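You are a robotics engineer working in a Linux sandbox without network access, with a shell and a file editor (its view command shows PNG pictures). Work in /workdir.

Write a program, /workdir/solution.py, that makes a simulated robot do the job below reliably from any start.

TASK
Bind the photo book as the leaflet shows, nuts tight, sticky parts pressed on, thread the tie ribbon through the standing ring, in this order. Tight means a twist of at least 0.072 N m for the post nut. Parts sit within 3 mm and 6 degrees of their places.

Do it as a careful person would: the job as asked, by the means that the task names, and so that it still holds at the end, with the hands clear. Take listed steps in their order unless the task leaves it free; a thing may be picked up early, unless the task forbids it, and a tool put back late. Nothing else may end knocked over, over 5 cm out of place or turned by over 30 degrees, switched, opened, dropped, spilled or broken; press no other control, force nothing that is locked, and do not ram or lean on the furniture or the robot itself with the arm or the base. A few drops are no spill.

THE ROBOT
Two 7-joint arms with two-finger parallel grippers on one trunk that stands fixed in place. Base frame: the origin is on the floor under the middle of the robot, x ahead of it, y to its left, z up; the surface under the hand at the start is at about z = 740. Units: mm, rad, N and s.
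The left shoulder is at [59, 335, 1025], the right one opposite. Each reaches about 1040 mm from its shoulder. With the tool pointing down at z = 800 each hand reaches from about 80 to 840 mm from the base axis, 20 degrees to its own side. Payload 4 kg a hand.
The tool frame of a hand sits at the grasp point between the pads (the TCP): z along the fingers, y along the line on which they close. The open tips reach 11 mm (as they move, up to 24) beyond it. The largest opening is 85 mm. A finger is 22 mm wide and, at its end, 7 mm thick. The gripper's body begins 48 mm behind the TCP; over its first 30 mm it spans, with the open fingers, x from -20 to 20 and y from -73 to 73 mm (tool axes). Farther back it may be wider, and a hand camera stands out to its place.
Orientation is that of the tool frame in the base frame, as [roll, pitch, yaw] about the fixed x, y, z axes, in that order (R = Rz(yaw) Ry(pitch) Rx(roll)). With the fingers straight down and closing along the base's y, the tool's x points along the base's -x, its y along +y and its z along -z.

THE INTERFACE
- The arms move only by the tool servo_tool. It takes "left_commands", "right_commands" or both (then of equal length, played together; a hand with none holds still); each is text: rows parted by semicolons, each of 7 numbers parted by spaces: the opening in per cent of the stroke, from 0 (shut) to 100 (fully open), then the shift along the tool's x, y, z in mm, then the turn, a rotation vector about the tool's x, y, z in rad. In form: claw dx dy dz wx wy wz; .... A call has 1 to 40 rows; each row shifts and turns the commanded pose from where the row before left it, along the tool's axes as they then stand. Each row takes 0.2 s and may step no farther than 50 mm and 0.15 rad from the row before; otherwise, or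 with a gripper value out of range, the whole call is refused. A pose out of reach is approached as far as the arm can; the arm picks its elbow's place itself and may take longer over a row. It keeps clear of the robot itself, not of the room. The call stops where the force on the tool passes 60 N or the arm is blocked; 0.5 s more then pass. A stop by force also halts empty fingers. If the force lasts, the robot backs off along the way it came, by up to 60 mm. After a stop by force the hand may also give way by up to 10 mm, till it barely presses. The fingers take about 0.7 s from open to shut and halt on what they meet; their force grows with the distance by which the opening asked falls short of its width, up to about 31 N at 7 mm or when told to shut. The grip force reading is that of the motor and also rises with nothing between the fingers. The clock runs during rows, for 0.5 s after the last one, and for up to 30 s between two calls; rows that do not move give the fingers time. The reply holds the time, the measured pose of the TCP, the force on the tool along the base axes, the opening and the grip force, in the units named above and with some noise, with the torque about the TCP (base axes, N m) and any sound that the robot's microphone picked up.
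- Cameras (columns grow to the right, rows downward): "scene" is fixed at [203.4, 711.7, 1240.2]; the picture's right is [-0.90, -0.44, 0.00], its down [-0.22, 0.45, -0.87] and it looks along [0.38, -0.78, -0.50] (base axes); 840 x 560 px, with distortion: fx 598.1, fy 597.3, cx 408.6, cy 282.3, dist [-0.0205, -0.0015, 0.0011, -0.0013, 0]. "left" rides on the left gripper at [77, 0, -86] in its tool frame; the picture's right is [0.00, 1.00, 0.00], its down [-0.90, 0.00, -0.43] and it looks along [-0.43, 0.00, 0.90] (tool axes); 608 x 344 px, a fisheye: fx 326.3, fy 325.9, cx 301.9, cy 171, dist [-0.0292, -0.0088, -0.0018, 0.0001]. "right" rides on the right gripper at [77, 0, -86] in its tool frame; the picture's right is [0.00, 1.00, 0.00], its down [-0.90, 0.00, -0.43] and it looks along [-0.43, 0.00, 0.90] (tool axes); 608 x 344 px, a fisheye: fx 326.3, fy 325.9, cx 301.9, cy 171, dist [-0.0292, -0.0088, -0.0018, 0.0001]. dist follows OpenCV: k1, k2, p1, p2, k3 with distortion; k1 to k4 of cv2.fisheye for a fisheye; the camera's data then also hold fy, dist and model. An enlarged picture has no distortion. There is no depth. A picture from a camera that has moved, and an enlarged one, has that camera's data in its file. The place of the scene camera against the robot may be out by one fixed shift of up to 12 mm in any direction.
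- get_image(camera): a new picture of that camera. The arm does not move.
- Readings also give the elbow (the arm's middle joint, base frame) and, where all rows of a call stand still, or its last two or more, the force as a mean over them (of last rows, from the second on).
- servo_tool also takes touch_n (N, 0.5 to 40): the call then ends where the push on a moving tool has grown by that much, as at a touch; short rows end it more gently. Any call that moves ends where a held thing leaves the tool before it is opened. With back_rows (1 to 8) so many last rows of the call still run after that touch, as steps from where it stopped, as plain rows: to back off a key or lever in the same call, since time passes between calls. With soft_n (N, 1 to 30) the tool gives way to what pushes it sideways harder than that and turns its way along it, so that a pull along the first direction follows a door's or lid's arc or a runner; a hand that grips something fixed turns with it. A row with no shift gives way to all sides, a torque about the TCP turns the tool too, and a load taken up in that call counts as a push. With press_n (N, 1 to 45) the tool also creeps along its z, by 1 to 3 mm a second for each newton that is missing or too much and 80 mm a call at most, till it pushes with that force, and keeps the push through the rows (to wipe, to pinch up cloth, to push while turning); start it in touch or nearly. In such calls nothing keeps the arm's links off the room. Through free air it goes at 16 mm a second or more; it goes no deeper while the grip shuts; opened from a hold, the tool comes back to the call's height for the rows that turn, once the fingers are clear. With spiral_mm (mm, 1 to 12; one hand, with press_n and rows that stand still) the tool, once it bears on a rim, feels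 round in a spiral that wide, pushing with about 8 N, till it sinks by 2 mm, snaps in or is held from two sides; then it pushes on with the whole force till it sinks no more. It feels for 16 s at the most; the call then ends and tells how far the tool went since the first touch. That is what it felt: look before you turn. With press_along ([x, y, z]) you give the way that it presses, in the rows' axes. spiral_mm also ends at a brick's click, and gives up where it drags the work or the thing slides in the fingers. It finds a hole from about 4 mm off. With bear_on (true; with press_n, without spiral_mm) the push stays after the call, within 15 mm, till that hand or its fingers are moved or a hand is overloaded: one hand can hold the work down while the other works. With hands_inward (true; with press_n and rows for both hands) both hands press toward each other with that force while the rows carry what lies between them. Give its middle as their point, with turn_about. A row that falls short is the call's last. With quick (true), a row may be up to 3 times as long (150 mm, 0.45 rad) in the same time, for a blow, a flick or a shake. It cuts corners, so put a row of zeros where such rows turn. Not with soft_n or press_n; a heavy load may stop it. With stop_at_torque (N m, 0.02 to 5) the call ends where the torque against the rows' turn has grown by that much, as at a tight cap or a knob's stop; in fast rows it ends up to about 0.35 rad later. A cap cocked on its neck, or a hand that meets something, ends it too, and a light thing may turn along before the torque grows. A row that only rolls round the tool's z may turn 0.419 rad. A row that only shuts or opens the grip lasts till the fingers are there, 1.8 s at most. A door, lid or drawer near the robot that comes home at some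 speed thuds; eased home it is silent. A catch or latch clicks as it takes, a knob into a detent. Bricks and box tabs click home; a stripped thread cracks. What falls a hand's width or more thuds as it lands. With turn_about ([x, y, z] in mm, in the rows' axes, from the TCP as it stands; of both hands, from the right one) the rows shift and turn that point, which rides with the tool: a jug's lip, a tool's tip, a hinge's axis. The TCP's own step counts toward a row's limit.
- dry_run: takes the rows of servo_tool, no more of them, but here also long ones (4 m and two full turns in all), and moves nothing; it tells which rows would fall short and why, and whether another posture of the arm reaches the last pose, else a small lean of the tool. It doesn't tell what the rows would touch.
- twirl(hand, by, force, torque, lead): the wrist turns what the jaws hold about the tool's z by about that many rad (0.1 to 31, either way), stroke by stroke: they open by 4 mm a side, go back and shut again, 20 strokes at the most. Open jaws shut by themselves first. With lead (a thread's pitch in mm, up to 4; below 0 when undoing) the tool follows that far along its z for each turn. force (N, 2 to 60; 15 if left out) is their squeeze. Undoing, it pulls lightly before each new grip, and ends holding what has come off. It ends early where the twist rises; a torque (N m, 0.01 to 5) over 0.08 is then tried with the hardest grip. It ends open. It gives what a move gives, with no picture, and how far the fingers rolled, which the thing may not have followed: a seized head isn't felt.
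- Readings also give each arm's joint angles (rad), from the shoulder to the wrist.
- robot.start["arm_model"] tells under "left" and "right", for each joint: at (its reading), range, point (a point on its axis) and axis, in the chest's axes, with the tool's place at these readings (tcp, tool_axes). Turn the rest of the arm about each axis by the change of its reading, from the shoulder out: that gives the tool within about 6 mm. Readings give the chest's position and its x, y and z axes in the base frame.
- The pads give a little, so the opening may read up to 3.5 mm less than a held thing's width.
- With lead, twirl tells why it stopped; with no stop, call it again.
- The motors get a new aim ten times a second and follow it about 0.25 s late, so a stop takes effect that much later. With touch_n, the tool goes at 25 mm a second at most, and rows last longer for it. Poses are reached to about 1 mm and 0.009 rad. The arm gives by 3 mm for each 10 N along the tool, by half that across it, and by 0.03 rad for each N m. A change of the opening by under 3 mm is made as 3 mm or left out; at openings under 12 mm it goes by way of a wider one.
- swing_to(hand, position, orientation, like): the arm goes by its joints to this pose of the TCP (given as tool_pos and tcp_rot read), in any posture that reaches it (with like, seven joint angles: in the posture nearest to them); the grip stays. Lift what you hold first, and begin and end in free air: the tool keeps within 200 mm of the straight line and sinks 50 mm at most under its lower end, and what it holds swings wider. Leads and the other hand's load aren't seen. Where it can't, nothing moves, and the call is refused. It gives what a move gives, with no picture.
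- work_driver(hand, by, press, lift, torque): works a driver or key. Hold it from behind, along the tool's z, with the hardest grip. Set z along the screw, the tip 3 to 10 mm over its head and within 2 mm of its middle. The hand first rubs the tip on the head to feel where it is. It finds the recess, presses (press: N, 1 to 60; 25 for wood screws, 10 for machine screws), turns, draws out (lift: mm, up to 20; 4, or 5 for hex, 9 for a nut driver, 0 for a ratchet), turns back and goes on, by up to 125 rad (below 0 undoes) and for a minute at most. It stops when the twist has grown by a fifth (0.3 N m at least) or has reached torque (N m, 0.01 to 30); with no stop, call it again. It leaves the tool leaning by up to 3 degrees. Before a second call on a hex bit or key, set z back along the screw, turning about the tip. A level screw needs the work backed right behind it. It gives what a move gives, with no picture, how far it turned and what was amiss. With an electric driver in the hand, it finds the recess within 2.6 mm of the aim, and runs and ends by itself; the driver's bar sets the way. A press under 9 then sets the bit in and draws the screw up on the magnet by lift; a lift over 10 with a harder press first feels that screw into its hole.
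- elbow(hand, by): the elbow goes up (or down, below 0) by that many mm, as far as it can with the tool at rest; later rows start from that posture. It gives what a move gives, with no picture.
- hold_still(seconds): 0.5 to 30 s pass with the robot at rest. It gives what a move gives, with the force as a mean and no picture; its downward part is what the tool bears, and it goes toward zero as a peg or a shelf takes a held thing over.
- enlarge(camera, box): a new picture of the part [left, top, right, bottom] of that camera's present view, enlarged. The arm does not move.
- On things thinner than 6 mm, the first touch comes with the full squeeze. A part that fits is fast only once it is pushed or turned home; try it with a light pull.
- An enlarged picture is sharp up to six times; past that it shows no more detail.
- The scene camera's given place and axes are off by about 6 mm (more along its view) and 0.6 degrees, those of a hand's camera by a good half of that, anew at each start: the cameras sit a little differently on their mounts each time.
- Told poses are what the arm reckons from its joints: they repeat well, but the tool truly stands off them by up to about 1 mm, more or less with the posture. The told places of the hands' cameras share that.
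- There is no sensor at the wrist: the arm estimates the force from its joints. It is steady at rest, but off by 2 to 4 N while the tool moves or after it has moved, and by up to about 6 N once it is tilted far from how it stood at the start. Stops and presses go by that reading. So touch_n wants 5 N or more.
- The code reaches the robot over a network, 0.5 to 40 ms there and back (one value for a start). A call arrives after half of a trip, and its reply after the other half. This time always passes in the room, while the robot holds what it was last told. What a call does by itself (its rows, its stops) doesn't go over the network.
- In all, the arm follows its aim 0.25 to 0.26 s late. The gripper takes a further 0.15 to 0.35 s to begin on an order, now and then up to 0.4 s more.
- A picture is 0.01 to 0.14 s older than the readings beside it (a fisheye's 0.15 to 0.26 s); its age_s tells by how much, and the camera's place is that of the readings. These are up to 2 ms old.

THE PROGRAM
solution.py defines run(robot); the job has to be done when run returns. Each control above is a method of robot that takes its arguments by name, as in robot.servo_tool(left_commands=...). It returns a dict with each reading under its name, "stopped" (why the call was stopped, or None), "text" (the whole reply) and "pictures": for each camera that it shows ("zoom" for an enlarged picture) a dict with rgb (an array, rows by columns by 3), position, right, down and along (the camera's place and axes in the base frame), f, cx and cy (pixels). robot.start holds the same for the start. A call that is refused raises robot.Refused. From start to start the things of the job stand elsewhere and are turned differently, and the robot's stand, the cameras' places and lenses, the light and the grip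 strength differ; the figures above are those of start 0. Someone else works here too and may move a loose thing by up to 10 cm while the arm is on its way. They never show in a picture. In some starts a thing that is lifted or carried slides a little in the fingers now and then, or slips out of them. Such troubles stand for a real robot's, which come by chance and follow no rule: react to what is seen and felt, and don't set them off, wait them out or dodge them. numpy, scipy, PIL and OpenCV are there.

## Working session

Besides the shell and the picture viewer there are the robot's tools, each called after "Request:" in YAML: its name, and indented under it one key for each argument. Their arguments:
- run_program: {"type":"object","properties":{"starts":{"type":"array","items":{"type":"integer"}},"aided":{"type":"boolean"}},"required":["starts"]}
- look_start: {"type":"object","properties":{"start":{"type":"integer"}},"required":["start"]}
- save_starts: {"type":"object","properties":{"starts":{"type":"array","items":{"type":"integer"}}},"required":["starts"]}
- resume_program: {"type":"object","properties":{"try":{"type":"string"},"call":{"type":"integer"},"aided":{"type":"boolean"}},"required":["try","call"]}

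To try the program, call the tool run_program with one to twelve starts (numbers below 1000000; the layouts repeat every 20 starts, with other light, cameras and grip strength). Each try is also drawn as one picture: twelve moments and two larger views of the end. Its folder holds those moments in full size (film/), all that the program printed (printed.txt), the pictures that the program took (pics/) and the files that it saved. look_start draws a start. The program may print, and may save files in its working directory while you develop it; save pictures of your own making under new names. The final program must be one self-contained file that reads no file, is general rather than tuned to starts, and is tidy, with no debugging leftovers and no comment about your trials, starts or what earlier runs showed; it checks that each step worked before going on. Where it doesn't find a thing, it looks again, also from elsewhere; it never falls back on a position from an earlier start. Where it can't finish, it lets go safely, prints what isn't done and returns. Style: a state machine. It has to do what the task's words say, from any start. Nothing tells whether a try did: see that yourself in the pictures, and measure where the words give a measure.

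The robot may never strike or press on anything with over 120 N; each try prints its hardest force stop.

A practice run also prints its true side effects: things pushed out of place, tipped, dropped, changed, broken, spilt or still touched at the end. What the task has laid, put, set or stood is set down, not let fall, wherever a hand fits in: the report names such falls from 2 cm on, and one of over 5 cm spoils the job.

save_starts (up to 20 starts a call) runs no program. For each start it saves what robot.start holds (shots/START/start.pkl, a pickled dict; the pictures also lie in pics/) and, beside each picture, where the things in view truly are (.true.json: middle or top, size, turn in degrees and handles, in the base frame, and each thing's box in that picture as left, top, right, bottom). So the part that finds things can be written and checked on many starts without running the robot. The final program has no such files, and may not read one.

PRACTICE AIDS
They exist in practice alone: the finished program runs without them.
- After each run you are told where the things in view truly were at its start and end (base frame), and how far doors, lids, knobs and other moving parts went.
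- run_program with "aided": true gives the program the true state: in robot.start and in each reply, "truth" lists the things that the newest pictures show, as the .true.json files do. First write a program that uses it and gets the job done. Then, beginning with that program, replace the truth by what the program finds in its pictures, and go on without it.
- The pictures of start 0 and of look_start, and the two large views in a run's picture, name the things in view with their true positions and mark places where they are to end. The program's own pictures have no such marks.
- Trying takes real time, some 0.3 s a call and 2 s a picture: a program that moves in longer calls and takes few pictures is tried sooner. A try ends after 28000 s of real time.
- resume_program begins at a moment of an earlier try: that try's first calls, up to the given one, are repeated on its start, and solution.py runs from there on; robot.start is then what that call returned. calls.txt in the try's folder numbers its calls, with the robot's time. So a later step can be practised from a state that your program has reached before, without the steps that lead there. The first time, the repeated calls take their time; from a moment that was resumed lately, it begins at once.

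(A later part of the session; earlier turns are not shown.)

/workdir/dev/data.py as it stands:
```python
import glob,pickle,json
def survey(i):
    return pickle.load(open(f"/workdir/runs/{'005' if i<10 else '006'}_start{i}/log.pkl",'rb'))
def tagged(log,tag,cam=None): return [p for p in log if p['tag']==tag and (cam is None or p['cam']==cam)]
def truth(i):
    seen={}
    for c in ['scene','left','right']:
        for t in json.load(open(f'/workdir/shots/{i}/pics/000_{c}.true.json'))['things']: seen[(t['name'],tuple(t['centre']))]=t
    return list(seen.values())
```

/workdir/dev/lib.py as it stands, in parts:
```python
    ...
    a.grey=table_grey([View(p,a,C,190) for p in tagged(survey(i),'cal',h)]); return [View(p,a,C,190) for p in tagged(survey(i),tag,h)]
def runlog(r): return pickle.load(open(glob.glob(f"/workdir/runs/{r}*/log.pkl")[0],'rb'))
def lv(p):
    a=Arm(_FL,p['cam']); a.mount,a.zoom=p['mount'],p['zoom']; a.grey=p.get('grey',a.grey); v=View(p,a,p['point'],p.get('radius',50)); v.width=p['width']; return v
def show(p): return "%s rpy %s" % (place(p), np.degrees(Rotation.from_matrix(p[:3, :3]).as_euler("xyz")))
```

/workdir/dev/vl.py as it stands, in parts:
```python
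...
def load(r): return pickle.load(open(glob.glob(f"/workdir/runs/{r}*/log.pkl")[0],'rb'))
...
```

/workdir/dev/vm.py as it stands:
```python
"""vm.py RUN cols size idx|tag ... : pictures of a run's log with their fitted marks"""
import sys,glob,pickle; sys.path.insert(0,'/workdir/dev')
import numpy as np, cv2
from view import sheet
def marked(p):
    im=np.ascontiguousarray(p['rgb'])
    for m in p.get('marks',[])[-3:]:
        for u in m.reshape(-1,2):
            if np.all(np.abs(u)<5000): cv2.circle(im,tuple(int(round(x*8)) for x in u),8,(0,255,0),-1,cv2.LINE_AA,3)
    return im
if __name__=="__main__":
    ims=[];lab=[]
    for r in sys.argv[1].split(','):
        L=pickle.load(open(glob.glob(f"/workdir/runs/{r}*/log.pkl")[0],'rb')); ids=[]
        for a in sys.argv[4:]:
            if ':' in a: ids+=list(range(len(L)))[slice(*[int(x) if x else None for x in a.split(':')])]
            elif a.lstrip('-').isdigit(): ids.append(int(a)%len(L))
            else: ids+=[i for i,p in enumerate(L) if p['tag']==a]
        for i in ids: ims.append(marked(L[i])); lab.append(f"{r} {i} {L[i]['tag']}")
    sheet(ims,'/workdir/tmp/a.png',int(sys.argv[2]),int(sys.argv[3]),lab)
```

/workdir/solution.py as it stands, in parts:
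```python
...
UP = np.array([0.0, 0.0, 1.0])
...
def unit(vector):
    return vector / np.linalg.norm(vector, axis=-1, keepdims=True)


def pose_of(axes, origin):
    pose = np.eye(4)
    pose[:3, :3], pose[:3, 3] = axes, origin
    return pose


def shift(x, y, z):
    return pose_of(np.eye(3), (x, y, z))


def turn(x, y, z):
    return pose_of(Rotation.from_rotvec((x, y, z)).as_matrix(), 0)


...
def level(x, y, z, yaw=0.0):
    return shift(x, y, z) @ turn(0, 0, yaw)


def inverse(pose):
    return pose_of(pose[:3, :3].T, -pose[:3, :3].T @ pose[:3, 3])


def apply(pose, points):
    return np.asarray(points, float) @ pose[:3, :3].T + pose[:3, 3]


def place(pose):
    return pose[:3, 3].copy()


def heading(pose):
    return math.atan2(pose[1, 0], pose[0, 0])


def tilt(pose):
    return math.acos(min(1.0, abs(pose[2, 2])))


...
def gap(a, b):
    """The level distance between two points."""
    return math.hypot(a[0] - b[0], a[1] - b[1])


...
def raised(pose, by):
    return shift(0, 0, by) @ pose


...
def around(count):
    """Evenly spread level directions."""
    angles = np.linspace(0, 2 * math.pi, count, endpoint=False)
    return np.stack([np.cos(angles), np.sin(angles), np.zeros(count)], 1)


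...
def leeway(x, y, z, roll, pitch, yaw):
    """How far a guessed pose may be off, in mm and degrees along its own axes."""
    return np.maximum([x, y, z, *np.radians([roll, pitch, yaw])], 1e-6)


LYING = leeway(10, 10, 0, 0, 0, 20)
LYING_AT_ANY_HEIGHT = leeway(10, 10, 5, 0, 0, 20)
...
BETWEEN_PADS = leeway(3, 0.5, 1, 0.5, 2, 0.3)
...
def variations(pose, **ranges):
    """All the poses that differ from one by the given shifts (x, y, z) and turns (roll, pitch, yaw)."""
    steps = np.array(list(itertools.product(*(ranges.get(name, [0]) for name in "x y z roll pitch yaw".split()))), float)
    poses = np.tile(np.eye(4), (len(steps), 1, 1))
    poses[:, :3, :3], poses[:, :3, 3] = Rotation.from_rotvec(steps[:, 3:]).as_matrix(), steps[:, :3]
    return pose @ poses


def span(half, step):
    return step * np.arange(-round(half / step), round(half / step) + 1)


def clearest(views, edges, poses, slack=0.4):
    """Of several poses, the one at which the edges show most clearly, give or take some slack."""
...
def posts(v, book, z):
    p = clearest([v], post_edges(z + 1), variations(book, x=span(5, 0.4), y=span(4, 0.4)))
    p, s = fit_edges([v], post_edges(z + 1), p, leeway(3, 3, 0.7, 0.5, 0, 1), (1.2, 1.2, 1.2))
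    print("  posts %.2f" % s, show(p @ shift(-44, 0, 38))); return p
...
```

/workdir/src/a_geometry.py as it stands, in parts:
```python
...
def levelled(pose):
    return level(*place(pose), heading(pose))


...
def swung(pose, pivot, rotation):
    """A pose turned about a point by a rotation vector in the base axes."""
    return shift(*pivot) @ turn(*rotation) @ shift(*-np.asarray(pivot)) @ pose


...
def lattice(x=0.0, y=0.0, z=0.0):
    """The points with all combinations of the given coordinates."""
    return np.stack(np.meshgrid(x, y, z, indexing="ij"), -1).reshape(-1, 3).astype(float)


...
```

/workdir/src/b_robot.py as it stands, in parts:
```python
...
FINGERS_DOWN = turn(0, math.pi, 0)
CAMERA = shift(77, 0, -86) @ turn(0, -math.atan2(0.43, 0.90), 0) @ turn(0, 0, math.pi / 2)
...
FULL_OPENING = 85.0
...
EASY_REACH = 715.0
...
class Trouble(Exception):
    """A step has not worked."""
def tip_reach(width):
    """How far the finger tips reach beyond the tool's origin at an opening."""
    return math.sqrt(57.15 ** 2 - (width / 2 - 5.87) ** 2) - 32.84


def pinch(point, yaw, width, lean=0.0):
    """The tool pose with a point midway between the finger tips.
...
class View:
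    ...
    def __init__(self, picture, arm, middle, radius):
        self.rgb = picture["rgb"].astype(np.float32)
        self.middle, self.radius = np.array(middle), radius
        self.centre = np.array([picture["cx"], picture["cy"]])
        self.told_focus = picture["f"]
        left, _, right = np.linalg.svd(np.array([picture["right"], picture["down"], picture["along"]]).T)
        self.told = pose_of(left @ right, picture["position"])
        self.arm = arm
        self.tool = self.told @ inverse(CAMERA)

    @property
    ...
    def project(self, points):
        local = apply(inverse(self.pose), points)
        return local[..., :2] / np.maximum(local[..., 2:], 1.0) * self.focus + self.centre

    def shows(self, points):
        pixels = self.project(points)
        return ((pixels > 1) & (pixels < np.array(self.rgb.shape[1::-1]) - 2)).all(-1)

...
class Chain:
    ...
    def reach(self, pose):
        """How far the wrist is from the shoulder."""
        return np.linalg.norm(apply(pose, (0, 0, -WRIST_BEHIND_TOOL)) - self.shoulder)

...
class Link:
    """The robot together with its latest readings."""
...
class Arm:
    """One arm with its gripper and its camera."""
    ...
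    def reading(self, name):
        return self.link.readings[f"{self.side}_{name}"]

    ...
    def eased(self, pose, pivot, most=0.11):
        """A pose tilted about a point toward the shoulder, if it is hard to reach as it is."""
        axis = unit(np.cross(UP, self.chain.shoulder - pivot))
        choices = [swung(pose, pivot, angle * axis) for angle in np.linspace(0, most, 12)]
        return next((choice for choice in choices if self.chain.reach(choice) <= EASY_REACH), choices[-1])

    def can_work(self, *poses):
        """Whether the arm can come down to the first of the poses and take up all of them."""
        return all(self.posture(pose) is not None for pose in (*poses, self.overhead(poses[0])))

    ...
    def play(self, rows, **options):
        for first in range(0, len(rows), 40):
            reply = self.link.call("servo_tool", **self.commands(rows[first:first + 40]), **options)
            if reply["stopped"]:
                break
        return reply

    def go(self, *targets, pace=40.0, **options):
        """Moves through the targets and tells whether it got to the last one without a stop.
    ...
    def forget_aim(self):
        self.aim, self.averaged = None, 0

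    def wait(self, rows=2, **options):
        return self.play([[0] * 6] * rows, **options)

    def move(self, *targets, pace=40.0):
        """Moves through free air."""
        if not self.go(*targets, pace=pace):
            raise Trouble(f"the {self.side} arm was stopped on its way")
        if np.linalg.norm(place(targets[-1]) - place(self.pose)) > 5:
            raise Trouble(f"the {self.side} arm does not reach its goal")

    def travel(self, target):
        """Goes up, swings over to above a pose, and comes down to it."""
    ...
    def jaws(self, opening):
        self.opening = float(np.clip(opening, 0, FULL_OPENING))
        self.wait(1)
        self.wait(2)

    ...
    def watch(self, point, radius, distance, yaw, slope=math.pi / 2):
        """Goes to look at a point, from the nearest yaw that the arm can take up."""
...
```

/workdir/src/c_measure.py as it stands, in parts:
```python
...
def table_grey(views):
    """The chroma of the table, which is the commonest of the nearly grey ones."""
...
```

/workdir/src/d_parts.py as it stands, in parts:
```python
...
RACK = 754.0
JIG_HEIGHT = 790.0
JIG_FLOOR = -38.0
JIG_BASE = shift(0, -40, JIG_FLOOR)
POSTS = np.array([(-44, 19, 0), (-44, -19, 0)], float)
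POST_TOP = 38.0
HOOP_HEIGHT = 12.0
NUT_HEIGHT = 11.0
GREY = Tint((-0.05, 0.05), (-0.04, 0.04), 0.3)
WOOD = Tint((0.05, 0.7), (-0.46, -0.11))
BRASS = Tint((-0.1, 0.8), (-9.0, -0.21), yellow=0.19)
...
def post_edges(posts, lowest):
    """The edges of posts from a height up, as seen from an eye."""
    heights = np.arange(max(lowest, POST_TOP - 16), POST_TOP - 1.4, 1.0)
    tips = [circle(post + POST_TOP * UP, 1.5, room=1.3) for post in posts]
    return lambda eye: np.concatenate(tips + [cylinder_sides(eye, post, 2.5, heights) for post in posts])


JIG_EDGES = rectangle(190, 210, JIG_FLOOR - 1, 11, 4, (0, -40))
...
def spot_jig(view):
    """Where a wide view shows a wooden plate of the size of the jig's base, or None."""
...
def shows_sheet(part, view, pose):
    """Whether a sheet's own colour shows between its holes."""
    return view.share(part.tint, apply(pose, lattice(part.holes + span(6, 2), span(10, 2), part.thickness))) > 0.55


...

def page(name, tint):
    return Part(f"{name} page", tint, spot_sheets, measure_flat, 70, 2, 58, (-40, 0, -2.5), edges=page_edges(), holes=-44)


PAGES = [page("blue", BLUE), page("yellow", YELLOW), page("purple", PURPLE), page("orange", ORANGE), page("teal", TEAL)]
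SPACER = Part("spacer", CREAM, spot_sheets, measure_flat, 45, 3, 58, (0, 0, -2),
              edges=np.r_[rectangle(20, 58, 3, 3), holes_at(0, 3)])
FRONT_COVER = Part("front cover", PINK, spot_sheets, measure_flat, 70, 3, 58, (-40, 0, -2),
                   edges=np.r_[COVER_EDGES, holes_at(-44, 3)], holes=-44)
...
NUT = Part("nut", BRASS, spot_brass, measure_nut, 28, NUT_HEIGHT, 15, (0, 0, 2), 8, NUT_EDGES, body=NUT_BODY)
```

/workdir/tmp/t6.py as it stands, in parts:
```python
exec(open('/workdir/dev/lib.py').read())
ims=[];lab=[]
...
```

View /workdir/tmp/a.png

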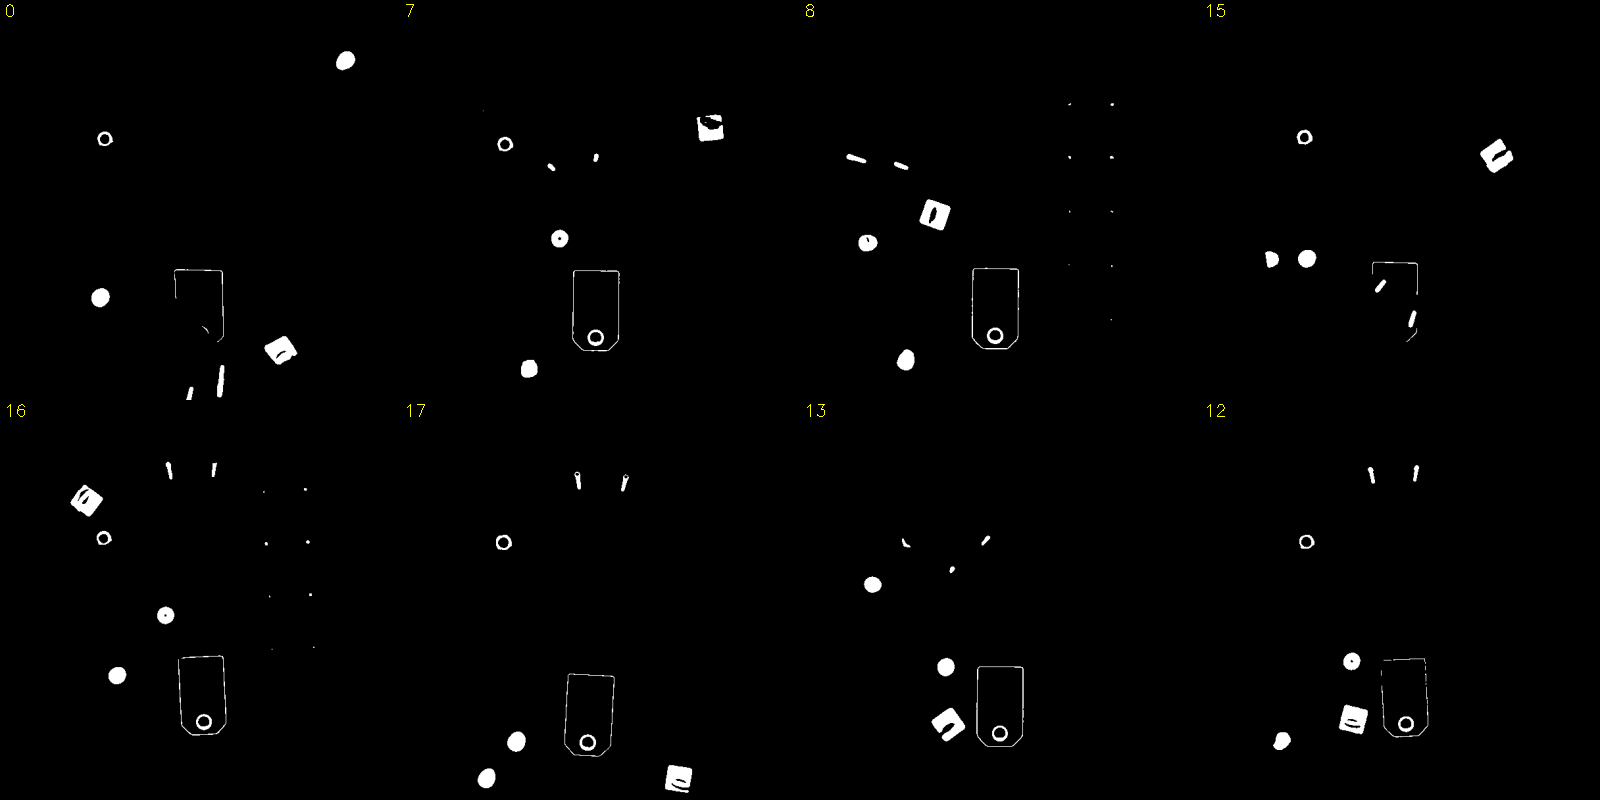

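```bash
cd /workdir; python - <<'E'
p='src/b_robot.py'; s=open(p).read()
s=s.replace("        self.tool = self.told @ inverse(CAMERA)\n","")
open(p,'w').write(s)
p='src/d_parts.py'; s=open(p).read()
s=s.replace('''def page(name, tint):''','''def confirm(part, views, view, pose):
    """The pose of a measured part as one more view shows it, or None if it is no longer there."""
    if part.tint is BRASS:
        pose, share = fit_body([*views, view], part.body, [pose])
        return pose if share > 0.6 else None
    pose, share = fit_edges([view], part.edges, pose, LYING, (3, 2, 1, 1))
    return pose if share > 0.45 else None


def measure_posts(view, book, posts, lowest):
    """The pose of the book, going by what shows of its posts above a height, or None."""
    edges = post_edges(posts, lowest)
    pose = clearest([view], edges, variations(book, x=span(4, 0.4), y=span(4, 0.4)))
    pose, share = fit_edges([view], edges, pose, leeway(3, 3, 0, 0, 0, len(posts) - 1), (1.2, 1.2, 1.2))
    return pose if share > 0.35 else None


def page(name, tint):''')
open(p,'w').write(s)
E
cat > src/e_hand.py <<'E'
# ---------------------------------------------------------------- handling the parts

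HOVER = 35.0
SLANT = math.atan2(0.90, 0.43)
LEANS = np.radians([0, 8, -8, 14, -14, 20, -20, 25, -25])
STEEPEST_LEAN = math.radians(65)
HOOP_WIDTH = 18.0


class Sighting(NamedTuple):
    """A part, its measured pose, and the views that show it."""

    part: Part
    pose: np.ndarray
    views: list


class Grip(NamedTuple):
    """The tool's pose in a part's frame, and the width of what the jaws meet there."""

    pose: np.ndarray
    width: float


def upending_grip(pose, height, closing, width, side=1):
    """A grip from above on a tilted thing, from which a lean about the closing line stands it up."""
    down = -unit(UP - closing * (UP @ closing))
    toward_top = np.cross(closing, down)
    slant = toward_top @ pose[:3, 2]
    way = np.sign(slant) if abs(slant) > 0.25 else side
    tips = apply(pose, (0, 0, height)) + 5 * slant * toward_top + 2 * down
    tool = pose_of(np.c_[way * toward_top, way * closing, down], tips) @ shift(0, 0, -tip_reach(width))
    return Grip(inverse(pose) @ tool, width)


def upending_grips(part, pose):
    """The ways to take a nut or the ring, however it lies."""
    if part is RING:
        closing, width = (pose[:3, 1], part.width) if abs(pose[2, 1]) < abs(pose[2, 0]) + 0.45 else (pose[:3, 0], HOOP_WIDTH)
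        return [upending_grip(pose, HOOP_HEIGHT, closing, width, side) for side in (1, -1)]
    closings = around(12) if abs(pose[2, 2]) > 0.97 else [unit(np.cross(UP, pose[:3, 2]))]
    return [upending_grip(pose, NUT_HEIGHT / 2, closing, part.width) for closing in closings]


def clutter(sighting, grip):
    """How much of the places where the fingers come down is taken up by other parts."""
    sides = grip.width / 2 + np.array([3, 8, 13])
    soles = apply(sighting.pose @ grip.pose, lattice(span(12, 4), np.r_[-sides, sides], tip_reach(grip.width)))
    return min(1 - view.share(WOOD, soles) - view.share(GREY, soles) for view in sighting.views)


class Hand(Arm):
    """An arm that measures parts from close by, takes them and puts them down."""

    def __init__(self, link, side):
        super().__init__(link, side)
        self.part = self.hold = self.source = None
        self.held_width = 0.0

    def look_round(self, point, radius):
        """Views of a point from three sides."""
        self.opening = FULL_OPENING
        return [self.watch(point, radius, 200, self.sign * yaw, SLANT) for yaw in np.radians([10, 120, 230])]

    def look_down(self, point, radius, distance=200):
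        self.opening = FULL_OPENING
        return self.watch(point, radius, distance, self.sign * math.pi / 2)

    def inspect(self, part, guess):
        """Measures a part that seems to lie at a pose; None if it is not there."""
        middle = apply(guess, (0, 0, part.thickness / 2))
        views = self.look_round(middle, part.radius) if part.body else [self.look_down(middle, part.radius)]
        pose = part.measure(part, views, guess)
        return None if pose is None else Sighting(part, pose, views)

    def suits(self, *poses):
        return all(self.chain.reach(pose) <= EASY_REACH + 5 and self.can_work(pose) for pose in poses)

    def level_grip(self, sighting, goal, yaws):
        """A grip for a part that stays level on its way to a goal, leaning no more than the reach asks for."""
        part, (x, y, z) = sighting.part, sighting.part.grip
        if sighting.pose[2, 3] < RACK - 3:
            z = max(z, 0.5)
        for lean, yaw in itertools.product(LEANS, yaws):
            grip = pinch((x, y, z), yaw, part.width, lean)
            if self.suits(sighting.pose @ grip, goal @ grip):
                return Grip(grip, part.width)
        raise Trouble(f"the {self.side} arm cannot reach the {part.name}")

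    def shallow_grip(self, sighting, goal):
        """A grip for a part that leaves the finger tips no room to lean in."""
        part = sighting.part
        for yaw in (0, math.pi):
            tool = self.eased(goal @ pinch(part.grip, yaw, part.width), place(goal))
            grip = inverse(goal) @ raised(tool, 8 * math.sin(math.pi - tilt(tool)))
            if self.can_work(sighting.pose @ grip) and self.can_work(tool):
                return Grip(grip, part.width)
        raise Trouble(f"the {self.side} arm cannot reach the {part.name}")

    def take(self, sighting, grip):
        """Closes the jaws on a part, if it still lies where it was seen, and lifts it."""
        part, pose, views = sighting
        self.opening = grip.width + (10 if part is NUT else 14)
        self.travel(pose @ grip.pose @ shift(0, 0, -HOVER))
        self.wait()
        pose = confirm(part, views, self.look(apply(pose, (0, 0, part.thickness / 2)), part.radius), pose)
        if pose is None:
            raise Trouble(f"the {part.name} has moved")
        target = pose @ grip.pose
        if not self.go(target @ shift(0, 0, 6 - HOVER), target, pace=3, touch_n=9):
            if np.linalg.norm(place(self.pose) - place(target)) > 2:
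                raise Trouble(f"the fingers meet something beside the {part.name}")
            self.go(self.pose @ shift(0, 0, -0.5))
        self.jaws(grip.width - part.squeeze)
        if abs(self.width - grip.width) > min(1.8, 0.5 * grip.width):
            raise Trouble(f"the jaws have not closed on the {part.name}")
        self.part, self.hold, self.source, self.held_width = part, inverse(self.pose) @ pose, self.pose, self.width
        self.move(raised(self.pose, HOVER), pace=8)
        self.check_hold()

    def holds(self):
        return self.part is not None and abs(self.width - self.held_width) < min(1.5, 0.5 * self.held_width)

    def check_hold(self):
        if not self.holds():
            raise Trouble(f"the {self.part.name} has slipped from the fingers")

    def aim_for(self, goal):
        """The tool pose that brings the held part to a pose."""
        return goal @ inverse(self.hold)

    def carry(self, target):
        self.travel(target)
        self.wait()
        self.check_hold()

    def regauge(self, view=None):
        """Measures how the part sits between the fingers now."""
        part, guess = self.part, self.pose @ self.hold
        view = view or self.look(apply(guess, (0, 0, part.thickness)), part.radius)
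        pose, share = fit_edges([view], part.edges, guess, BETWEEN_PADS, (4, 2, 1, 1))
        if share < 0.45:
            raise Trouble(f"the {part.name} has shifted in the fingers")
        self.hold = inverse(self.pose) @ pose

    def approach(self, target, heights):
        """Comes down over a pose in steps, each of which improves the aim."""
        for height in heights:
            self.move(raised(target, height), pace=10)

    def lower(self, target, force=6):
        """Goes down slowly, and tells whether it got there without touching anything."""
        return self.go(target, pace=1, touch_n=force)

    def release(self, by=10):
        self.jaws(max(self.width + by, 16))
        self.part = None
        self.move(raised(self.pose, HOVER + 10), pace=10)

    def set_down(self, target):
        """Lowers the held part until it bears, near a tool pose, and lets go."""
        self.carry(raised(target, 20))
        self.move(raised(target, 5), pace=5)
        self.lower(raised(target, -4), 5)
        self.release()

    def stand_up(self, spot):
        """Sets the held nut or ring down on its foot."""
        outward = place(spot) - self.chain.shoulder
        targets = [self.aim_for(spot @ turn(0, 0, yaw)) for yaw in span(math.pi, math.pi / 6)[1:]]
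        for target in sorted(targets, key=lambda pose: -(pose[:3, 2] @ unit(outward) + 0.2 * pose[:3, 0] @ spot[:3, 0] * -1)):
            excess = math.acos(-target[2, 2]) - STEEPEST_LEAN
            if excess > 0:
                middle = apply(spot, (0, 0, self.part.thickness / 2))
                target = raised(swung(target, middle, excess * unit(np.cross(target[:3, 2], -UP))), 3)
            if self.suits(target):
                return self.set_down(target)
        raise Trouble(f"the {self.side} arm cannot stand the {self.part.name} up")

    def push(self, force):
        """Comes down on what lies just below, and presses on it without dragging it along."""
        self.wait(3)
        idle = self.reading("force")[2]
        if self.lower(raised(self.pose, -8), 5):
            raise Trouble("there is nothing to press on")
        spot = place(self.pose)
        inward = unit((self.chain.shoulder - spot) * (1, 1, 0))
        for _ in range(14):
            step = (spot - place(self.pose)) * (0.7, 0.7, 0) + 0.4 * inward - 1.5 * UP
            stopped = self.play([[*(self.pose[:3, :3].T @ step), 0, 0, 0]] + [[0] * 6] * 2)["stopped"]
            pressed = self.reading("force")[2] - idle >= force
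            if pressed or stopped:
                break
        self.wait(10)
        self.forget_aim()
        if not pressed:
            raise Trouble("the press has not built up")

    def press(self, point, yaw, force=22):
        """Presses on a point with the shut finger tips."""
        target = self.eased(pinch(point, yaw, 0), point, 0.3)
        self.opening = 0
        self.travel(raised(target, HOVER))
        self.approach(target, (8, 6, 4.5))
        self.push(force)
        self.go(raised(self.pose, HOVER + 10), pace=5)

    def let_go(self):
        """Puts back what the hand holds, opens it and takes it up out of the way."""
        if self.holds():
            self.go(raised(self.pose, HOVER), pace=8)
            self.set_down(self.source)
        else:
            self.part = None
            self.jaws(self.width + 8)
            self.go(raised(self.pose, HOVER), pace=8)


E
cat > src/f_job.py <<'E'
# ---------------------------------------------------------------- the job

SHEETS = [sheet for leaf in PAGES for sheet in (leaf, SPACER)] + [FRONT_COVER]
FLOORS = np.cumsum([BACK_COVER.thickness] + [sheet.thickness for sheet in SHEETS])
STACK_TOP = FLOORS[-1]
THREAD_PITCH = 0.8
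NUT_TORQUE = 0.1
ATTEMPTS = 5

GREEN_TAG_SEAT = shift(45.5, 0, -1.35)
HEART_SEAT = shift(-11, 0, 3)
WHITE_TAG_SEAT = shift(45, 0, 3)
RING_SEAT = shift(34, 0, 4.5)

COVER_SPOT = shift(-35, -110, JIG_FLOOR)
RING_SPOT = shift(42, -103, JIG_FLOOR)
NUT_SPOTS = [shift(80, -128, JIG_FLOOR), shift(80, -82, JIG_FLOOR)]


class State(enum.Enum):
    FIND_JIG = "finding the jig"
    CALIBRATE = "measuring the cameras"
    PARK_COVER = "laying out the back cover"
    PARK_RING = "laying out the standing ring"
    PARK_NUT = "laying out the nuts"
    GREEN_TAG = "laying the green tag in the jig"
    BACK_COVER = "laying the back cover in the jig"
    PRESS_COVER = "pressing the back cover on the green tag"
    SHEET = "stacking the pages, the spacers and the front cover"
    SQUARE = "squaring the stack"
    SET_NUT = "setting the nuts on the posts"
    TIGHTEN_NUT = "tightening the nuts"
    HEART = "sticking on the heart"
    WHITE_TAG = "sticking on the white tag"
    RING = "sticking on the standing ring"
    RIBBON = "threading the ribbon"
    DONE = "done"
    GIVEN_UP = "given up"


def offset(goal, pose):
    """How far a pose is off its goal: sideways, in height, in heading and in tilt (degrees)."""
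    miss = inverse(goal) @ pose
    return np.array([gap(place(miss), (0, 0)), abs(miss[2, 3]), *np.degrees([abs(heading(miss)), tilt(miss)])])


class Job:
    """The steps of the leaflet. Each state's method checks its work and returns the next state."""

    def __init__(self, robot):
        link = Link(robot)
        self.left, self.right = self.hands = Hand(link, "left"), Hand(link, "right")
        self.active = None
        self.jig = self.front = self.ring = None
        self.books, self.left_at, self.nuts = {}, {}, []
        self.laid = self.tight = self.failures = 0
        self.nut_height = None

    # ------------------------------------------------------------ shared steps

    def rest(self, hand):
        y = hand.sign * 335 if self.jig is None else self.jig[1, 3] + hand.sign * 380
        hand.travel(level(390, y, 940) @ FINGERS_DOWN)

    def use(self, hand):
        """Hands the table over to one arm."""
        if self.active is not hand:
            self.rest(self.left if hand is self.right else self.right)
            self.active = hand
        return hand

    def nearer_hand(self, point):
        return min(self.hands, key=lambda hand: gap(hand.chain.shoulder, point))

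    def board(self, hand):
        """The middle of the board on a hand's side of the jig."""
        return apply(self.jig, (-244 * hand.sign, -83, 756.5 - JIG_HEIGHT))

    def is_loose(self, part, pose):
        """Whether a thing at a pose is neither in the book, nor laid out, nor of the other kit."""
        x, y, _ = apply(inverse(self.jig), place(pose))
        taken = [nut for nut in self.nuts[self.tight:]] + [self.left_at.get(RING)] if part is NUT else []
        return (not (abs(x) < 75 and abs(y) < 42) and not (x > 250 and y > 70)
                and all(spot is None or gap(place(spot), place(pose)) > 16 for spot in taken))

    def guesses(self, hand, part):
        """Where a part may be: where it was left, and then what ever wider looking about shows."""
        if part in self.left_at:
            yield self.left_at.pop(part)
        for out, ahead, yaw in ((25, 0, 90), (0, 25, 0), (-110, -20, 90), (100, -50, 135), (100, 60, 45), (-230, 0, 45)):
            hand.opening = FULL_OPENING
            view = hand.watch(self.board(hand) + (ahead, hand.sign * out, 0), 210, 370, hand.sign * math.radians(yaw))
            found = [pose for pose in part.spot(part, view) if self.is_loose(part, pose)]
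            yield from sorted(found, key=lambda pose: gap(place(pose), place(self.jig)))[:3]

    def find(self, hand, part):
        self.use(hand)
        for guess in self.guesses(hand, part):
            sighting = hand.inspect(part, guess)
            if sighting is not None:
                return sighting
        raise Trouble(f"the {part.name} is not to be seen")

    def measure_jig(self, hand):
        view = hand.look_down(place(self.jig @ JIG_BASE), 150, 300)
        pose, share = fit_edges([view], JIG_EDGES, self.jig, LYING_AT_ANY_HEIGHT, (12, 6, 3, 1.5, 1.5))
        if share < 0.4:
            raise Trouble("the jig does not show clearly")
        self.jig = level(*place(pose)[:2], JIG_HEIGHT, heading(pose))

    def measure_laid(self, hand, part, goal):
        """The pose of a flat part that should lie at a goal, or None if it does not show there."""
        view = hand.look_down(apply(goal, (0, 0, part.thickness)), part.radius + 5)
        guess = clearest([view], part.edges, variations(goal, x=span(4, 1), y=span(4, 1), yaw=span(0.1, 0.025)), 0.7)
        pose, share = fit_edges([view], part.edges, guess, leeway(3, 3, 2, 2, 2, 3), (2, 1, 1, 1))
        return pose if share > 0.5 and (part.spot is not spot_sheets or shows_sheet(part, view, pose)) else None

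    def check_laid(self, hand, part, goal, limits):
        pose = self.measure_laid(hand, part, goal)
        if pose is None:
            raise Trouble(f"the {part.name} does not show in its place")
        if (offset(goal, pose) > limits).any():
            self.left_at[part] = pose
            raise Trouble(f"the {part.name} does not lie right")
        return pose

    def book(self, hand):
        """The back cover's pose as one hand measures it."""
        if hand.side not in self.books:
            cover = self.measure_laid(self.use(hand), BACK_COVER, self.jig)
            if cover is None:
                raise Trouble("the back cover does not show in the jig")
            self.books[hand.side] = levelled(cover)
        return self.books[hand.side]

    def onto_posts(self, hand, seat, posts, floor, depth):
        """Lowers the held part over posts; tells how far it went down on them."""
        for _ in range(3):
            hand.carry(hand.aim_for(self.book(hand) @ shift(28, 0, POST_TOP + 6) @ seat))
            view = hand.look(apply(self.book(hand), posts.mean(0) + (14, 0, POST_TOP + 3)), 48)
            hand.regauge(view)
            book = measure_posts(view, self.book(hand), posts, floor + 1)
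            if book is None:
                raise Trouble("the posts do not show")
            target = hand.aim_for(raised(book, POST_TOP) @ seat)
            hand.approach(target, (6, 4.5, 3, 1.5))
            hand.lower(raised(target, -depth), 5)
            hand.check_hold()
            sunk = target[2, 3] - hand.pose[2, 3]
            if sunk > 2:
                self.books[hand.side] = book
                return sunk
            hand.move(raised(target, 6), pace=5)
        raise Trouble(f"the {hand.part.name} does not go onto the posts")

    def upend(self, part, spot):
        """Takes a nut or the ring as it lies, and stands it on the jig's base."""
        hand = self.right
        sighting = self.find(hand, part)
        grips = [grip for grip in upending_grips(part, sighting.pose) if hand.suits(sighting.pose @ grip.pose)]
        if not grips:
            raise Trouble(f"the {part.name} lies out of reach")
        grips.sort(key=lambda grip: clutter(sighting, grip))
        hand.take(sighting, grips[2 * self.failures % len(grips)])
        hand.stand_up(self.jig @ spot)
        sighting = hand.inspect(part, self.jig @ spot)
        if sighting is None or tilt(sighting.pose) > 0.25:
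            self.left_at[part] = self.jig @ spot
            raise Trouble(f"the {part.name} does not stand")
        return levelled(sighting.pose)

    # ------------------------------------------------------------ the states

    def find_jig(self):
        hand = self.use(self.left)
        for x, y, yaw in ((540, 10, 90), (480, -20, 45), (620, -20, 0), (540, 90, 0), (540, -90, 60)):
            view = hand.watch(np.array([x, y, JIG_HEIGHT + JIG_FLOOR]), 260, 450, math.radians(yaw))
            hand.grey = table_grey([view])
            self.jig = spot_jig(view)
            if self.jig is not None:
                self.right.wall = self.jig[1, 3] - 600
                return State.CALIBRATE
        raise Trouble("the jig is not to be seen")

    def calibrate(self):
        for hand in self.hands:
            self.use(hand)
            middle = self.board(hand)
            views = [hand.watch(middle, 170, distance, hand.sign * math.radians(yaw + 15 * self.failures), math.radians(slope))
                     for yaw, slope, distance in ((0, 65, 330), (45, 80, 260), (90, 65, 260), (90, 90, 330), (135, 70, 260), (180, 80, 260))]
            hand.grey = table_grey(views)
            calibrate(hand, views, middle)
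        self.measure_jig(self.right)
        return State.PARK_COVER

    def park_cover(self):
        hand, spot = self.right, self.jig @ COVER_SPOT
        sighting = self.find(hand, BACK_COVER)
        hand.take(sighting, hand.level_grip(sighting, spot, (0, math.pi)))
        hand.set_down(hand.aim_for(spot))
        self.left_at[BACK_COVER] = self.check_laid(hand, BACK_COVER, spot, (6, 3, 8, 5))
        return State.PARK_RING

    def park_ring(self):
        self.left_at[RING] = self.upend(RING, RING_SPOT)
        return State.PARK_NUT

    def park_nut(self):
        self.nuts.append(self.upend(NUT, NUT_SPOTS[len(self.nuts)]))
        return State.PARK_NUT if len(self.nuts) < len(POSTS) else State.GREEN_TAG

    def green_tag(self):
        hand = self.use(self.right)
        self.measure_jig(hand)
        goal, sighting = self.jig @ GREEN_TAG_SEAT, self.find(hand, GREEN_TAG)
        hand.take(sighting, hand.level_grip(sighting, goal, (0, math.pi)))
        hand.carry(hand.aim_for(raised(goal, 16)))
        hand.regauge()
        target = hand.aim_for(goal)
        hand.approach(target, (14, 10, 7, 4))
        hand.lower(raised(target, 0.2))
        for way in (1, -1, 0):
            hand.go(hand.aim_for(goal @ shift(0, way, 0)), pace=1)
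        hand.release(6)
        self.check_laid(hand, GREEN_TAG, goal, (1.8, 2, 2.5, 3))
        return State.BACK_COVER

    def back_cover(self):
        hand = self.right
        sighting = self.find(hand, BACK_COVER)
        hand.take(sighting, hand.level_grip(sighting, self.jig, (math.pi, 0)))
        hand.carry(hand.aim_for(raised(self.jig, 20)))
        hand.regauge()
        target = hand.aim_for(self.jig)
        hand.approach(target, (18, 16, 14, 12))
        if not hand.lower(raised(target, 2.5), 8) and hand.pose[2, 3] > target[2, 3] + 4:
            raise Trouble("the back cover does not go between the guides")
        hand.release(12)
        self.check_laid(hand, BACK_COVER, self.jig, (1.8, 2.5, 2, 2))
        return State.PRESS_COVER

    def press_cover(self):
        hand = self.use(self.right)
        hand.press(apply(self.jig, (30, 0, BACK_COVER.thickness)), heading(self.jig), 25)
        self.book(self.right)
        self.book(self.left)
        return State.SHEET

    def sheet(self):
        part, floor = SHEETS[self.laid], FLOORS[self.laid]
        hand, seat = self.right if part is SPACER else self.left, shift(POSTS[0, 0] - part.holes, 0, 0)
        sighting = self.find(hand, part)
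        grip = hand.level_grip(sighting, raised(self.book(hand), POST_TOP + 6) @ seat, (math.pi, 0) if part.holes else (0, math.pi))
        hand.take(sighting, grip)
        self.onto_posts(hand, seat, POSTS, floor, 5)
        lowest = 12 + 12 * math.sin(math.pi - tilt(grip.pose))
        hand.go(hand.aim_for(raised(self.book(hand), max(floor + 3, lowest)) @ seat), pace=3, touch_n=8)
        hand.release(8)
        self.check_laid(hand, part, raised(self.book(hand), floor) @ seat, (2.5, 2.5, 4, 4))
        self.laid += 1
        return State.SHEET if self.laid < len(SHEETS) else State.SQUARE

    def square(self):
        hand = self.use(self.nearer_hand(place(self.jig)))
        book = self.book(hand)
        grips = (book @ pinch((24, 0, 11), yaw, 58, lean) for lean in LEANS for yaw in (0, math.pi))
        target = next((grip for grip in grips if hand.suits(grip)), None)
        if target is None:
            raise Trouble("the stack is out of reach")
        hand.opening = 74
        hand.travel(raised(target, HOVER))
        hand.approach(target, (HOVER - 2, HOVER - 4, HOVER - 6))
        if not hand.go(target, pace=3, touch_n=9):
            raise Trouble("the fingers do not pass the stack")
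        hand.jaws(54)
        hand.release(14)
        self.check_laid(hand, FRONT_COVER, raised(book, FLOORS[-2]), (2, 2.5, 2.5, 3))
        return State.SET_NUT if self.tight < len(POSTS) else State.HEART

    def set_nut(self):
        post = POSTS[self.tight]
        hand, seat = self.nearer_hand(apply(self.jig, post)), shift(*post)
        if self.nuts[self.tight] is not None:
            self.left_at[NUT], self.nuts[self.tight] = self.nuts[self.tight], None
        sighting = self.find(hand, NUT)
        if tilt(sighting.pose) > 0.25:
            self.left_at[NUT] = sighting.pose
            self.nuts[self.tight] = self.upend(NUT, NUT_SPOTS[self.tight])
            return State.SET_NUT
        sighting = sighting._replace(pose=level(*place(sighting.pose), heading(self.jig)))
        yaw = math.pi if hand is self.left else 0
        hand.take(sighting, Grip(pinch(NUT.grip, yaw, NUT.width), NUT.width))
        self.nut_height = POST_TOP - self.onto_posts(hand, seat, POSTS[self.tight:], STACK_TOP, 6)
        return State.TIGHTEN_NUT

    def tighten_nut(self):
        hand = self.active
        post = levelled(self.book(hand) @ shift(*POSTS[self.tight]))
        hand.part = None
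        for stroke in range(9):
            if stroke or hand.width > NUT.width + 2:
                hand.opening = NUT.width + 8
                yaw = heading(hand.pose @ inverse(FINGERS_DOWN))
                target = pinch(apply(post, (0, 0, max(self.nut_height, STACK_TOP) + 2.5)), yaw, NUT.width)
                if gap(place(hand.pose), place(target)) > 5:
                    hand.travel(raised(target, HOVER))
                hand.go(target, pace=2, touch_n=9)
            reply = hand.link.call("twirl", hand=hand.side, by=7.5, lead=THREAD_PITCH, torque=NUT_TORQUE)
            hand.forget_aim()
            self.nut_height -= THREAD_PITCH * reply["fingers rolled"] / (2 * math.pi)
            tight = "torque asked for" in (reply["stopped"] or "")
            if tight:
                break
        hand.opening = NUT.width + 8
        hand.move(raised(hand.pose, HOVER), pace=8)
        sighting = hand.inspect(NUT, raised(post, STACK_TOP))
        if sighting is None:
            return State.SET_NUT
        self.nut_height = sighting.pose[2, 3] - post[2, 3]
        if not tight or self.nut_height > STACK_TOP + 1.5:
            raise Trouble("the nut is not tight")
        self.tight += 1
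        return State.SET_NUT if self.tight < len(POSTS) else State.HEART

    def front_cover(self):
        """The front cover's pose as the right hand measures it."""
        if self.front is None:
            hand = self.use(self.right)
            self.front = levelled(self.check_laid(hand, FRONT_COVER, raised(self.book(hand), FLOORS[-2]), (4, 2.5, 4, 3)))
        return self.front

    def stick_on(self, part, seat, glue):
        """Lays a flat sticky part on the front cover and presses on it above its glue."""
        hand, goal = self.right, self.front_cover() @ seat
        sighting = self.find(hand, part)
        hand.take(sighting, hand.shallow_grip(sighting, goal) if part is HEART else hand.level_grip(sighting, goal, (0,)))
        hand.carry(hand.eased(hand.aim_for(raised(goal, 16)), place(goal)))
        hand.regauge()
        target = hand.eased(hand.aim_for(goal), place(goal))
        hand.approach(target, (10, 7, 5, 3))
        hand.lower(raised(target, 0.5), 5)
        hand.release(6)
        pose = self.check_laid(hand, part, goal, (2, 2, 4, 5))
        hand.press(apply(pose, (*glue, part.thickness)), heading(goal))
        self.check_laid(hand, part, goal, (2.5, 2, 5, 5))

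    def heart(self):
        self.stick_on(HEART, HEART_SEAT, (0, 2))
        return State.WHITE_TAG

    def white_tag(self):
        self.stick_on(WHITE_TAG, WHITE_TAG_SEAT, (-13, 0))
        return State.RING

    def ring_on(self):
        hand, goal = self.right, self.front_cover() @ RING_SEAT
        sighting = self.find(hand, RING)
        if tilt(sighting.pose) > 0.25:
            self.left_at[RING] = sighting.pose
            self.left_at[RING] = self.upend(RING, RING_SPOT)
            return State.RING
        sighting = sighting._replace(pose=levelled(sighting.pose))
        hand.take(sighting, hand.shallow_grip(sighting, goal))
        target = hand.eased(hand.aim_for(goal), place(goal))
        hand.carry(raised(target, 16))
        hand.approach(target, (10, 7, 5, 3))
        hand.push(22)
        hand.release(14)
        sighting = hand.inspect(RING, goal)
        if sighting is None:
            raise Trouble("the standing ring does not show in its place")
        self.ring = sighting.pose
        return State.RIBBON

    def ribbon(self):
        return State.DONE

    # ------------------------------------------------------------ the machine

    def step(self, state):
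        """Works one state, and after a trouble tries it again a few times."""
        methods = {State.FIND_JIG: self.find_jig, State.CALIBRATE: self.calibrate, State.PARK_COVER: self.park_cover,
                   State.PARK_RING: self.park_ring, State.PARK_NUT: self.park_nut, State.GREEN_TAG: self.green_tag,
                   State.BACK_COVER: self.back_cover, State.PRESS_COVER: self.press_cover, State.SHEET: self.sheet,
                   State.SQUARE: self.square, State.SET_NUT: self.set_nut, State.TIGHTEN_NUT: self.tighten_nut,
                   State.HEART: self.heart, State.WHITE_TAG: self.white_tag, State.RING: self.ring_on,
                   State.RIBBON: self.ribbon}
        try:
            following = methods[state]()
        except Trouble as trouble:
            print(f"While {state.value}: {trouble}.")
            self.failures += 1
            self.recover()
            return state if self.failures < ATTEMPTS else State.GIVEN_UP
        self.failures = 0
        return following

    def recover(self):
        try:
            self.active.let_go()
        except Trouble as trouble:
            print(f"While letting go: {trouble}.")

    def finish(self):
        for hand in self.hands:
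            try:
                hand.opening = FULL_OPENING
                self.rest(hand)
            except Trouble as trouble:
                print(f"While clearing the hands: {trouble}.")


def run(robot):
    job, state = Job(robot), State.FIND_JIG
    while state not in (State.DONE, State.GIVEN_UP):
        last, state = state, job.step(state)
    job.finish()
    if state is State.GIVEN_UP:
        steps = list(State)
        print("Not done:", "; ".join(step.value for step in steps[steps.index(last):steps.index(State.DONE)]))
    else:
        print("The photo book is bound and the ribbon is threaded.")
E
cat > dev/h.py <<'E'


# ================= dev harness
import sys, pickle, time, base64, traceback
np.set_printoptions(precision=2, suppress=True, linewidth=200)
LOG, SNAPS, CALLS = [], [], [0]
STOP_AT, RESUME = None, None
def who(n=2):
    f, names = sys._getframe(n), []
    while f and len(names) < 6:
        if f.f_code.co_name in ("step", "_step", "run"): break
        if not f.f_code.co_name.startswith(("<", "_")): names.append(f.f_code.co_name)
        f = f.f_back
    return [x for x in names if x not in ("watch", "look_down", "look_round", "look")]
def show(p): return "None" if p is None else "%s rpy %s" % (place(p).round(1), np.degrees(Rotation.from_matrix(p[:3, :3]).as_euler("xyz")).round(1))
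def state(a, what=""):
    r = a.link.readings
    print("   ", what, a.side, "t", r["time_s"], place(a.pose), "F", a.reading("force"), "w", a.width, "g", a.reading("gripper_force"))
_look = Arm.look
def look(self, point, radius, tag=""):
    v = _look(self, point, radius)
    LOG.append(dict(jpg=cv2.imencode(".jpg", v.rgb.astype(np.uint8)[..., ::-1], [cv2.IMWRITE_JPEG_QUALITY, 97, cv2.IMWRITE_JPEG_SAMPLING_FACTOR, cv2.IMWRITE_JPEG_SAMPLING_FACTOR_444])[1], f=v.told_focus, cx=v.centre[0], cy=v.centre[1], position=v.told[:3, 3], right=v.told[:3, 0], down=v.told[:3, 1], along=v.told[:3, 2],
                    cam=self.side, tag=tag or (who() + [""])[0], mount=self.mount, zoom=self.zoom, width=self.width, point=np.array(point), radius=radius, grey=self.grey, tool=self.pose, marks=[], fits=[], state=CURRENT[0]))
    v.log, v.index = LOG[-1], len(LOG) - 1
    return v
Arm.look = look
CURRENT = [""]
_fit = fit_edges
def fit_edges(views, edges, pose, *a, **k):
    p, s = _fit(views, edges, pose, *a, **k)
    for v in views:
        v.log["marks"].append(v.project(apply(p, (edges(apply(inverse(p), v.eye)) if callable(edges) else edges)[:, :3]))); v.log["fits"].append((pose, p, s))
    print("    fit", [v.index for v in views], "/".join(who()[:2]), "%.2f" % s, show(p), "| moved", show(inverse(pose) @ p))
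    return p, s
_body = fit_body
def fit_body(views, body, guesses):
    t = time.time(); p, s = _body(views, body, guesses)
    for v in views: v.log["marks"].append(v.project(apply(p, np.concatenate([b[1] for b in body])))); v.log["fits"].append((guesses[0], p, s))
    print("    body", [v.index for v in views], "/".join(who()[:2]), "%.2f" % s, show(p), "tilt %.0f" % np.degrees(tilt(p)), "%.1fs" % (time.time() - t))
    return p, s
_offset = offset
def offset(goal, pose):
    print("    off", show(inverse(goal) @ pose)); return _offset(goal, pose)
_call = Link.call
def call(self, control, **k):
    CALLS[0] += 1
    r = _call(self, control, **k)
    side = "left" if "left_commands" in k or k.get("hand") == "left" else "right"
    if r.get("stopped"):
        print("    STOP", "/".join(who()[:4]), "touch" if "changed by as much" in r["stopped"] else r["stopped"][:150], r.get(side + "_tool_pos"), r.get(side + "_force"))
    if control == "twirl": print("    twirl", r["fingers rolled"], r.get(side + "_tool_pos"), r.get(side + "_force"), r.get(side + "_torque"), r.get(side + "_gripper_width"))
    for l in r.get("text", "").split("\n"):
        if "out of reach" in l: print("    SHORT", "/".join(who()[:4]), l[:250])
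        if "sound" in l or "heard" in l or "microphone" in l: print("    SOUND", "/".join(who()[:4]), l[:200])
    return r
Link.call = call
def traced(cls, name):
    f = getattr(cls, name)
    def _g(self, *a, **k):
        try: return f(self, *a, **k)
        finally: state(self, name)
    setattr(cls, name, _g)
for _n in ("jaws", "push"): traced(Hand, _n)
def freeze(job):
    names = {v: k for k, v in globals().items() if isinstance(v, Part)}; names.update({p: i for i, p in enumerate(PAGES)})
    d = {k: v for k, v in vars(job).items() if k not in ("left", "right", "hands", "active", "left_at")}
    d["left_at"] = {names[k]: v for k, v in job.left_at.items()}; d["active"] = job.active and job.active.side
    d["H"] = [{k: (names[v] if k == "part" and v is not None else v) for k, v in vars(h).items() if k not in ("link", "chain")} for h in job.hands]
    return pickle.dumps(d)
def thaw(job, blob):
    d = pickle.loads(blob); part = lambda k: PAGES[k] if isinstance(k, int) else globals()[k]
    for h, hd in zip(job.hands, d.pop("H")):
        vars(h).update(hd); h.part = None if h.part is None else part(h.part)
    vars(job).update(d); job.left_at = {part(k): v for k, v in d["left_at"].items()}; job.active = d["active"] and getattr(job, d["active"])
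def experiment(job, st): return st
def run(robot):
    sys.stdout = open("out.txt", "w"); model = robot.start.get("arm_model")
    try:
        if RESUME:
            name, CALLS[0], blob, model = pickle.loads(base64.b64decode(RESUME)); robot.start["arm_model"] = model
        job, st = Job(robot), State.FIND_JIG
        if RESUME: thaw(job, blob); st = experiment(job, State[name])
        while st not in (State.DONE, State.GIVEN_UP):
            CURRENT[0] = st.name; SNAPS.append((st.name, CALLS[0], freeze(job), model))
            print("==", len(SNAPS) - 1, st.name, "call", CALLS[0], "t", job.left.link.readings["time_s"], "pic", len(LOG), "laid", job.laid, "fail", job.failures); sys.stdout.flush()
            if st.name == STOP_AT: break
            st = job.step(st)
        print("END", st.name); job.finish()
    except Exception:
        traceback.print_exc(file=sys.stdout)
    finally:
        pickle.dump(LOG, open("log.pkl", "wb")); pickle.dump(SNAPS, open("snaps.pkl", "wb")); sys.stdout.flush()
E
cat > b.sh <<'E'
#!/bin/bash
# b.sh [STOP_STATE|-] [RUN SNAP [extra.py]] : dev build
cd /workdir; cat src/*.py dev/h.py > solution.py
[ -n "$1" ] && [ "$1" != - ] && echo "STOP_AT = '$1'" >> solution.py
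[ -n "$2" ] && python - "$2" "$3" <<'P'
import sys,glob,pickle,base64
d=glob.glob(f"/workdir/runs/{sys.argv[1]}*")[0]; s=pickle.load(open(d+"/snaps.pkl",'rb'))[int(sys.argv[2])]
open('/workdir/solution.py','a').write("RESUME = %r\n"%base64.b64encode(pickle.dumps(s))); print("resume",d.split('/')[-1],s[0],"call",s[1])
P
[ -n "$4" ] && cat "$4" >> solution.py
python -m py_compile solution.py
E
chmod +x b.sh; python - <<'E'
p='/workdir/dev/lib.py'; s=open(p).read()
s=s.replace("def runlog(r): return pickle.load(open(glob.glob(f\"/workdir/runs/{r}*/log.pkl\")[0],'rb'))","from vm import runlog")
s=s.replace("v.width=p['width'];","v.width=p['width']; v.tool=p.get('tool');")
open(p,'w').write(s)
p='/workdir/dev/vm.py'; s=open(p).read()
s=s.replace("def marked(p):",'''class Pic(dict):
    def __missing__(s,k):
        if k!='rgb': raise KeyError(k)
        return np.ascontiguousarray(cv2.imdecode(s['jpg'],1)[...,::-1])
def runlog(r):
    g=glob.glob(f"/workdir/runs/{r}/log.pkl") or glob.glob(f"/workdir/runs/{r}*/log.pkl")
    return [Pic(p) for p in pickle.load(open(g[0],'rb'))]
def marked(p):''').replace('''L=pickle.load(open(glob.glob(f"/workdir/runs/{r}*/log.pkl")[0],'rb')); ids=[]''','L=runlog(r); ids=[]').replace("if p['tag']==a]","if a in (p['tag'],p.get('state'))]").replace("[-3:]:","[-2:]:")
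open(p,'w').write(s)
E
./b.sh; df -h /workdir | tail -1; du -sh runs
```

```text
/dev/vda        252G  3.4G   78G   5% /
1.8G	runs
```

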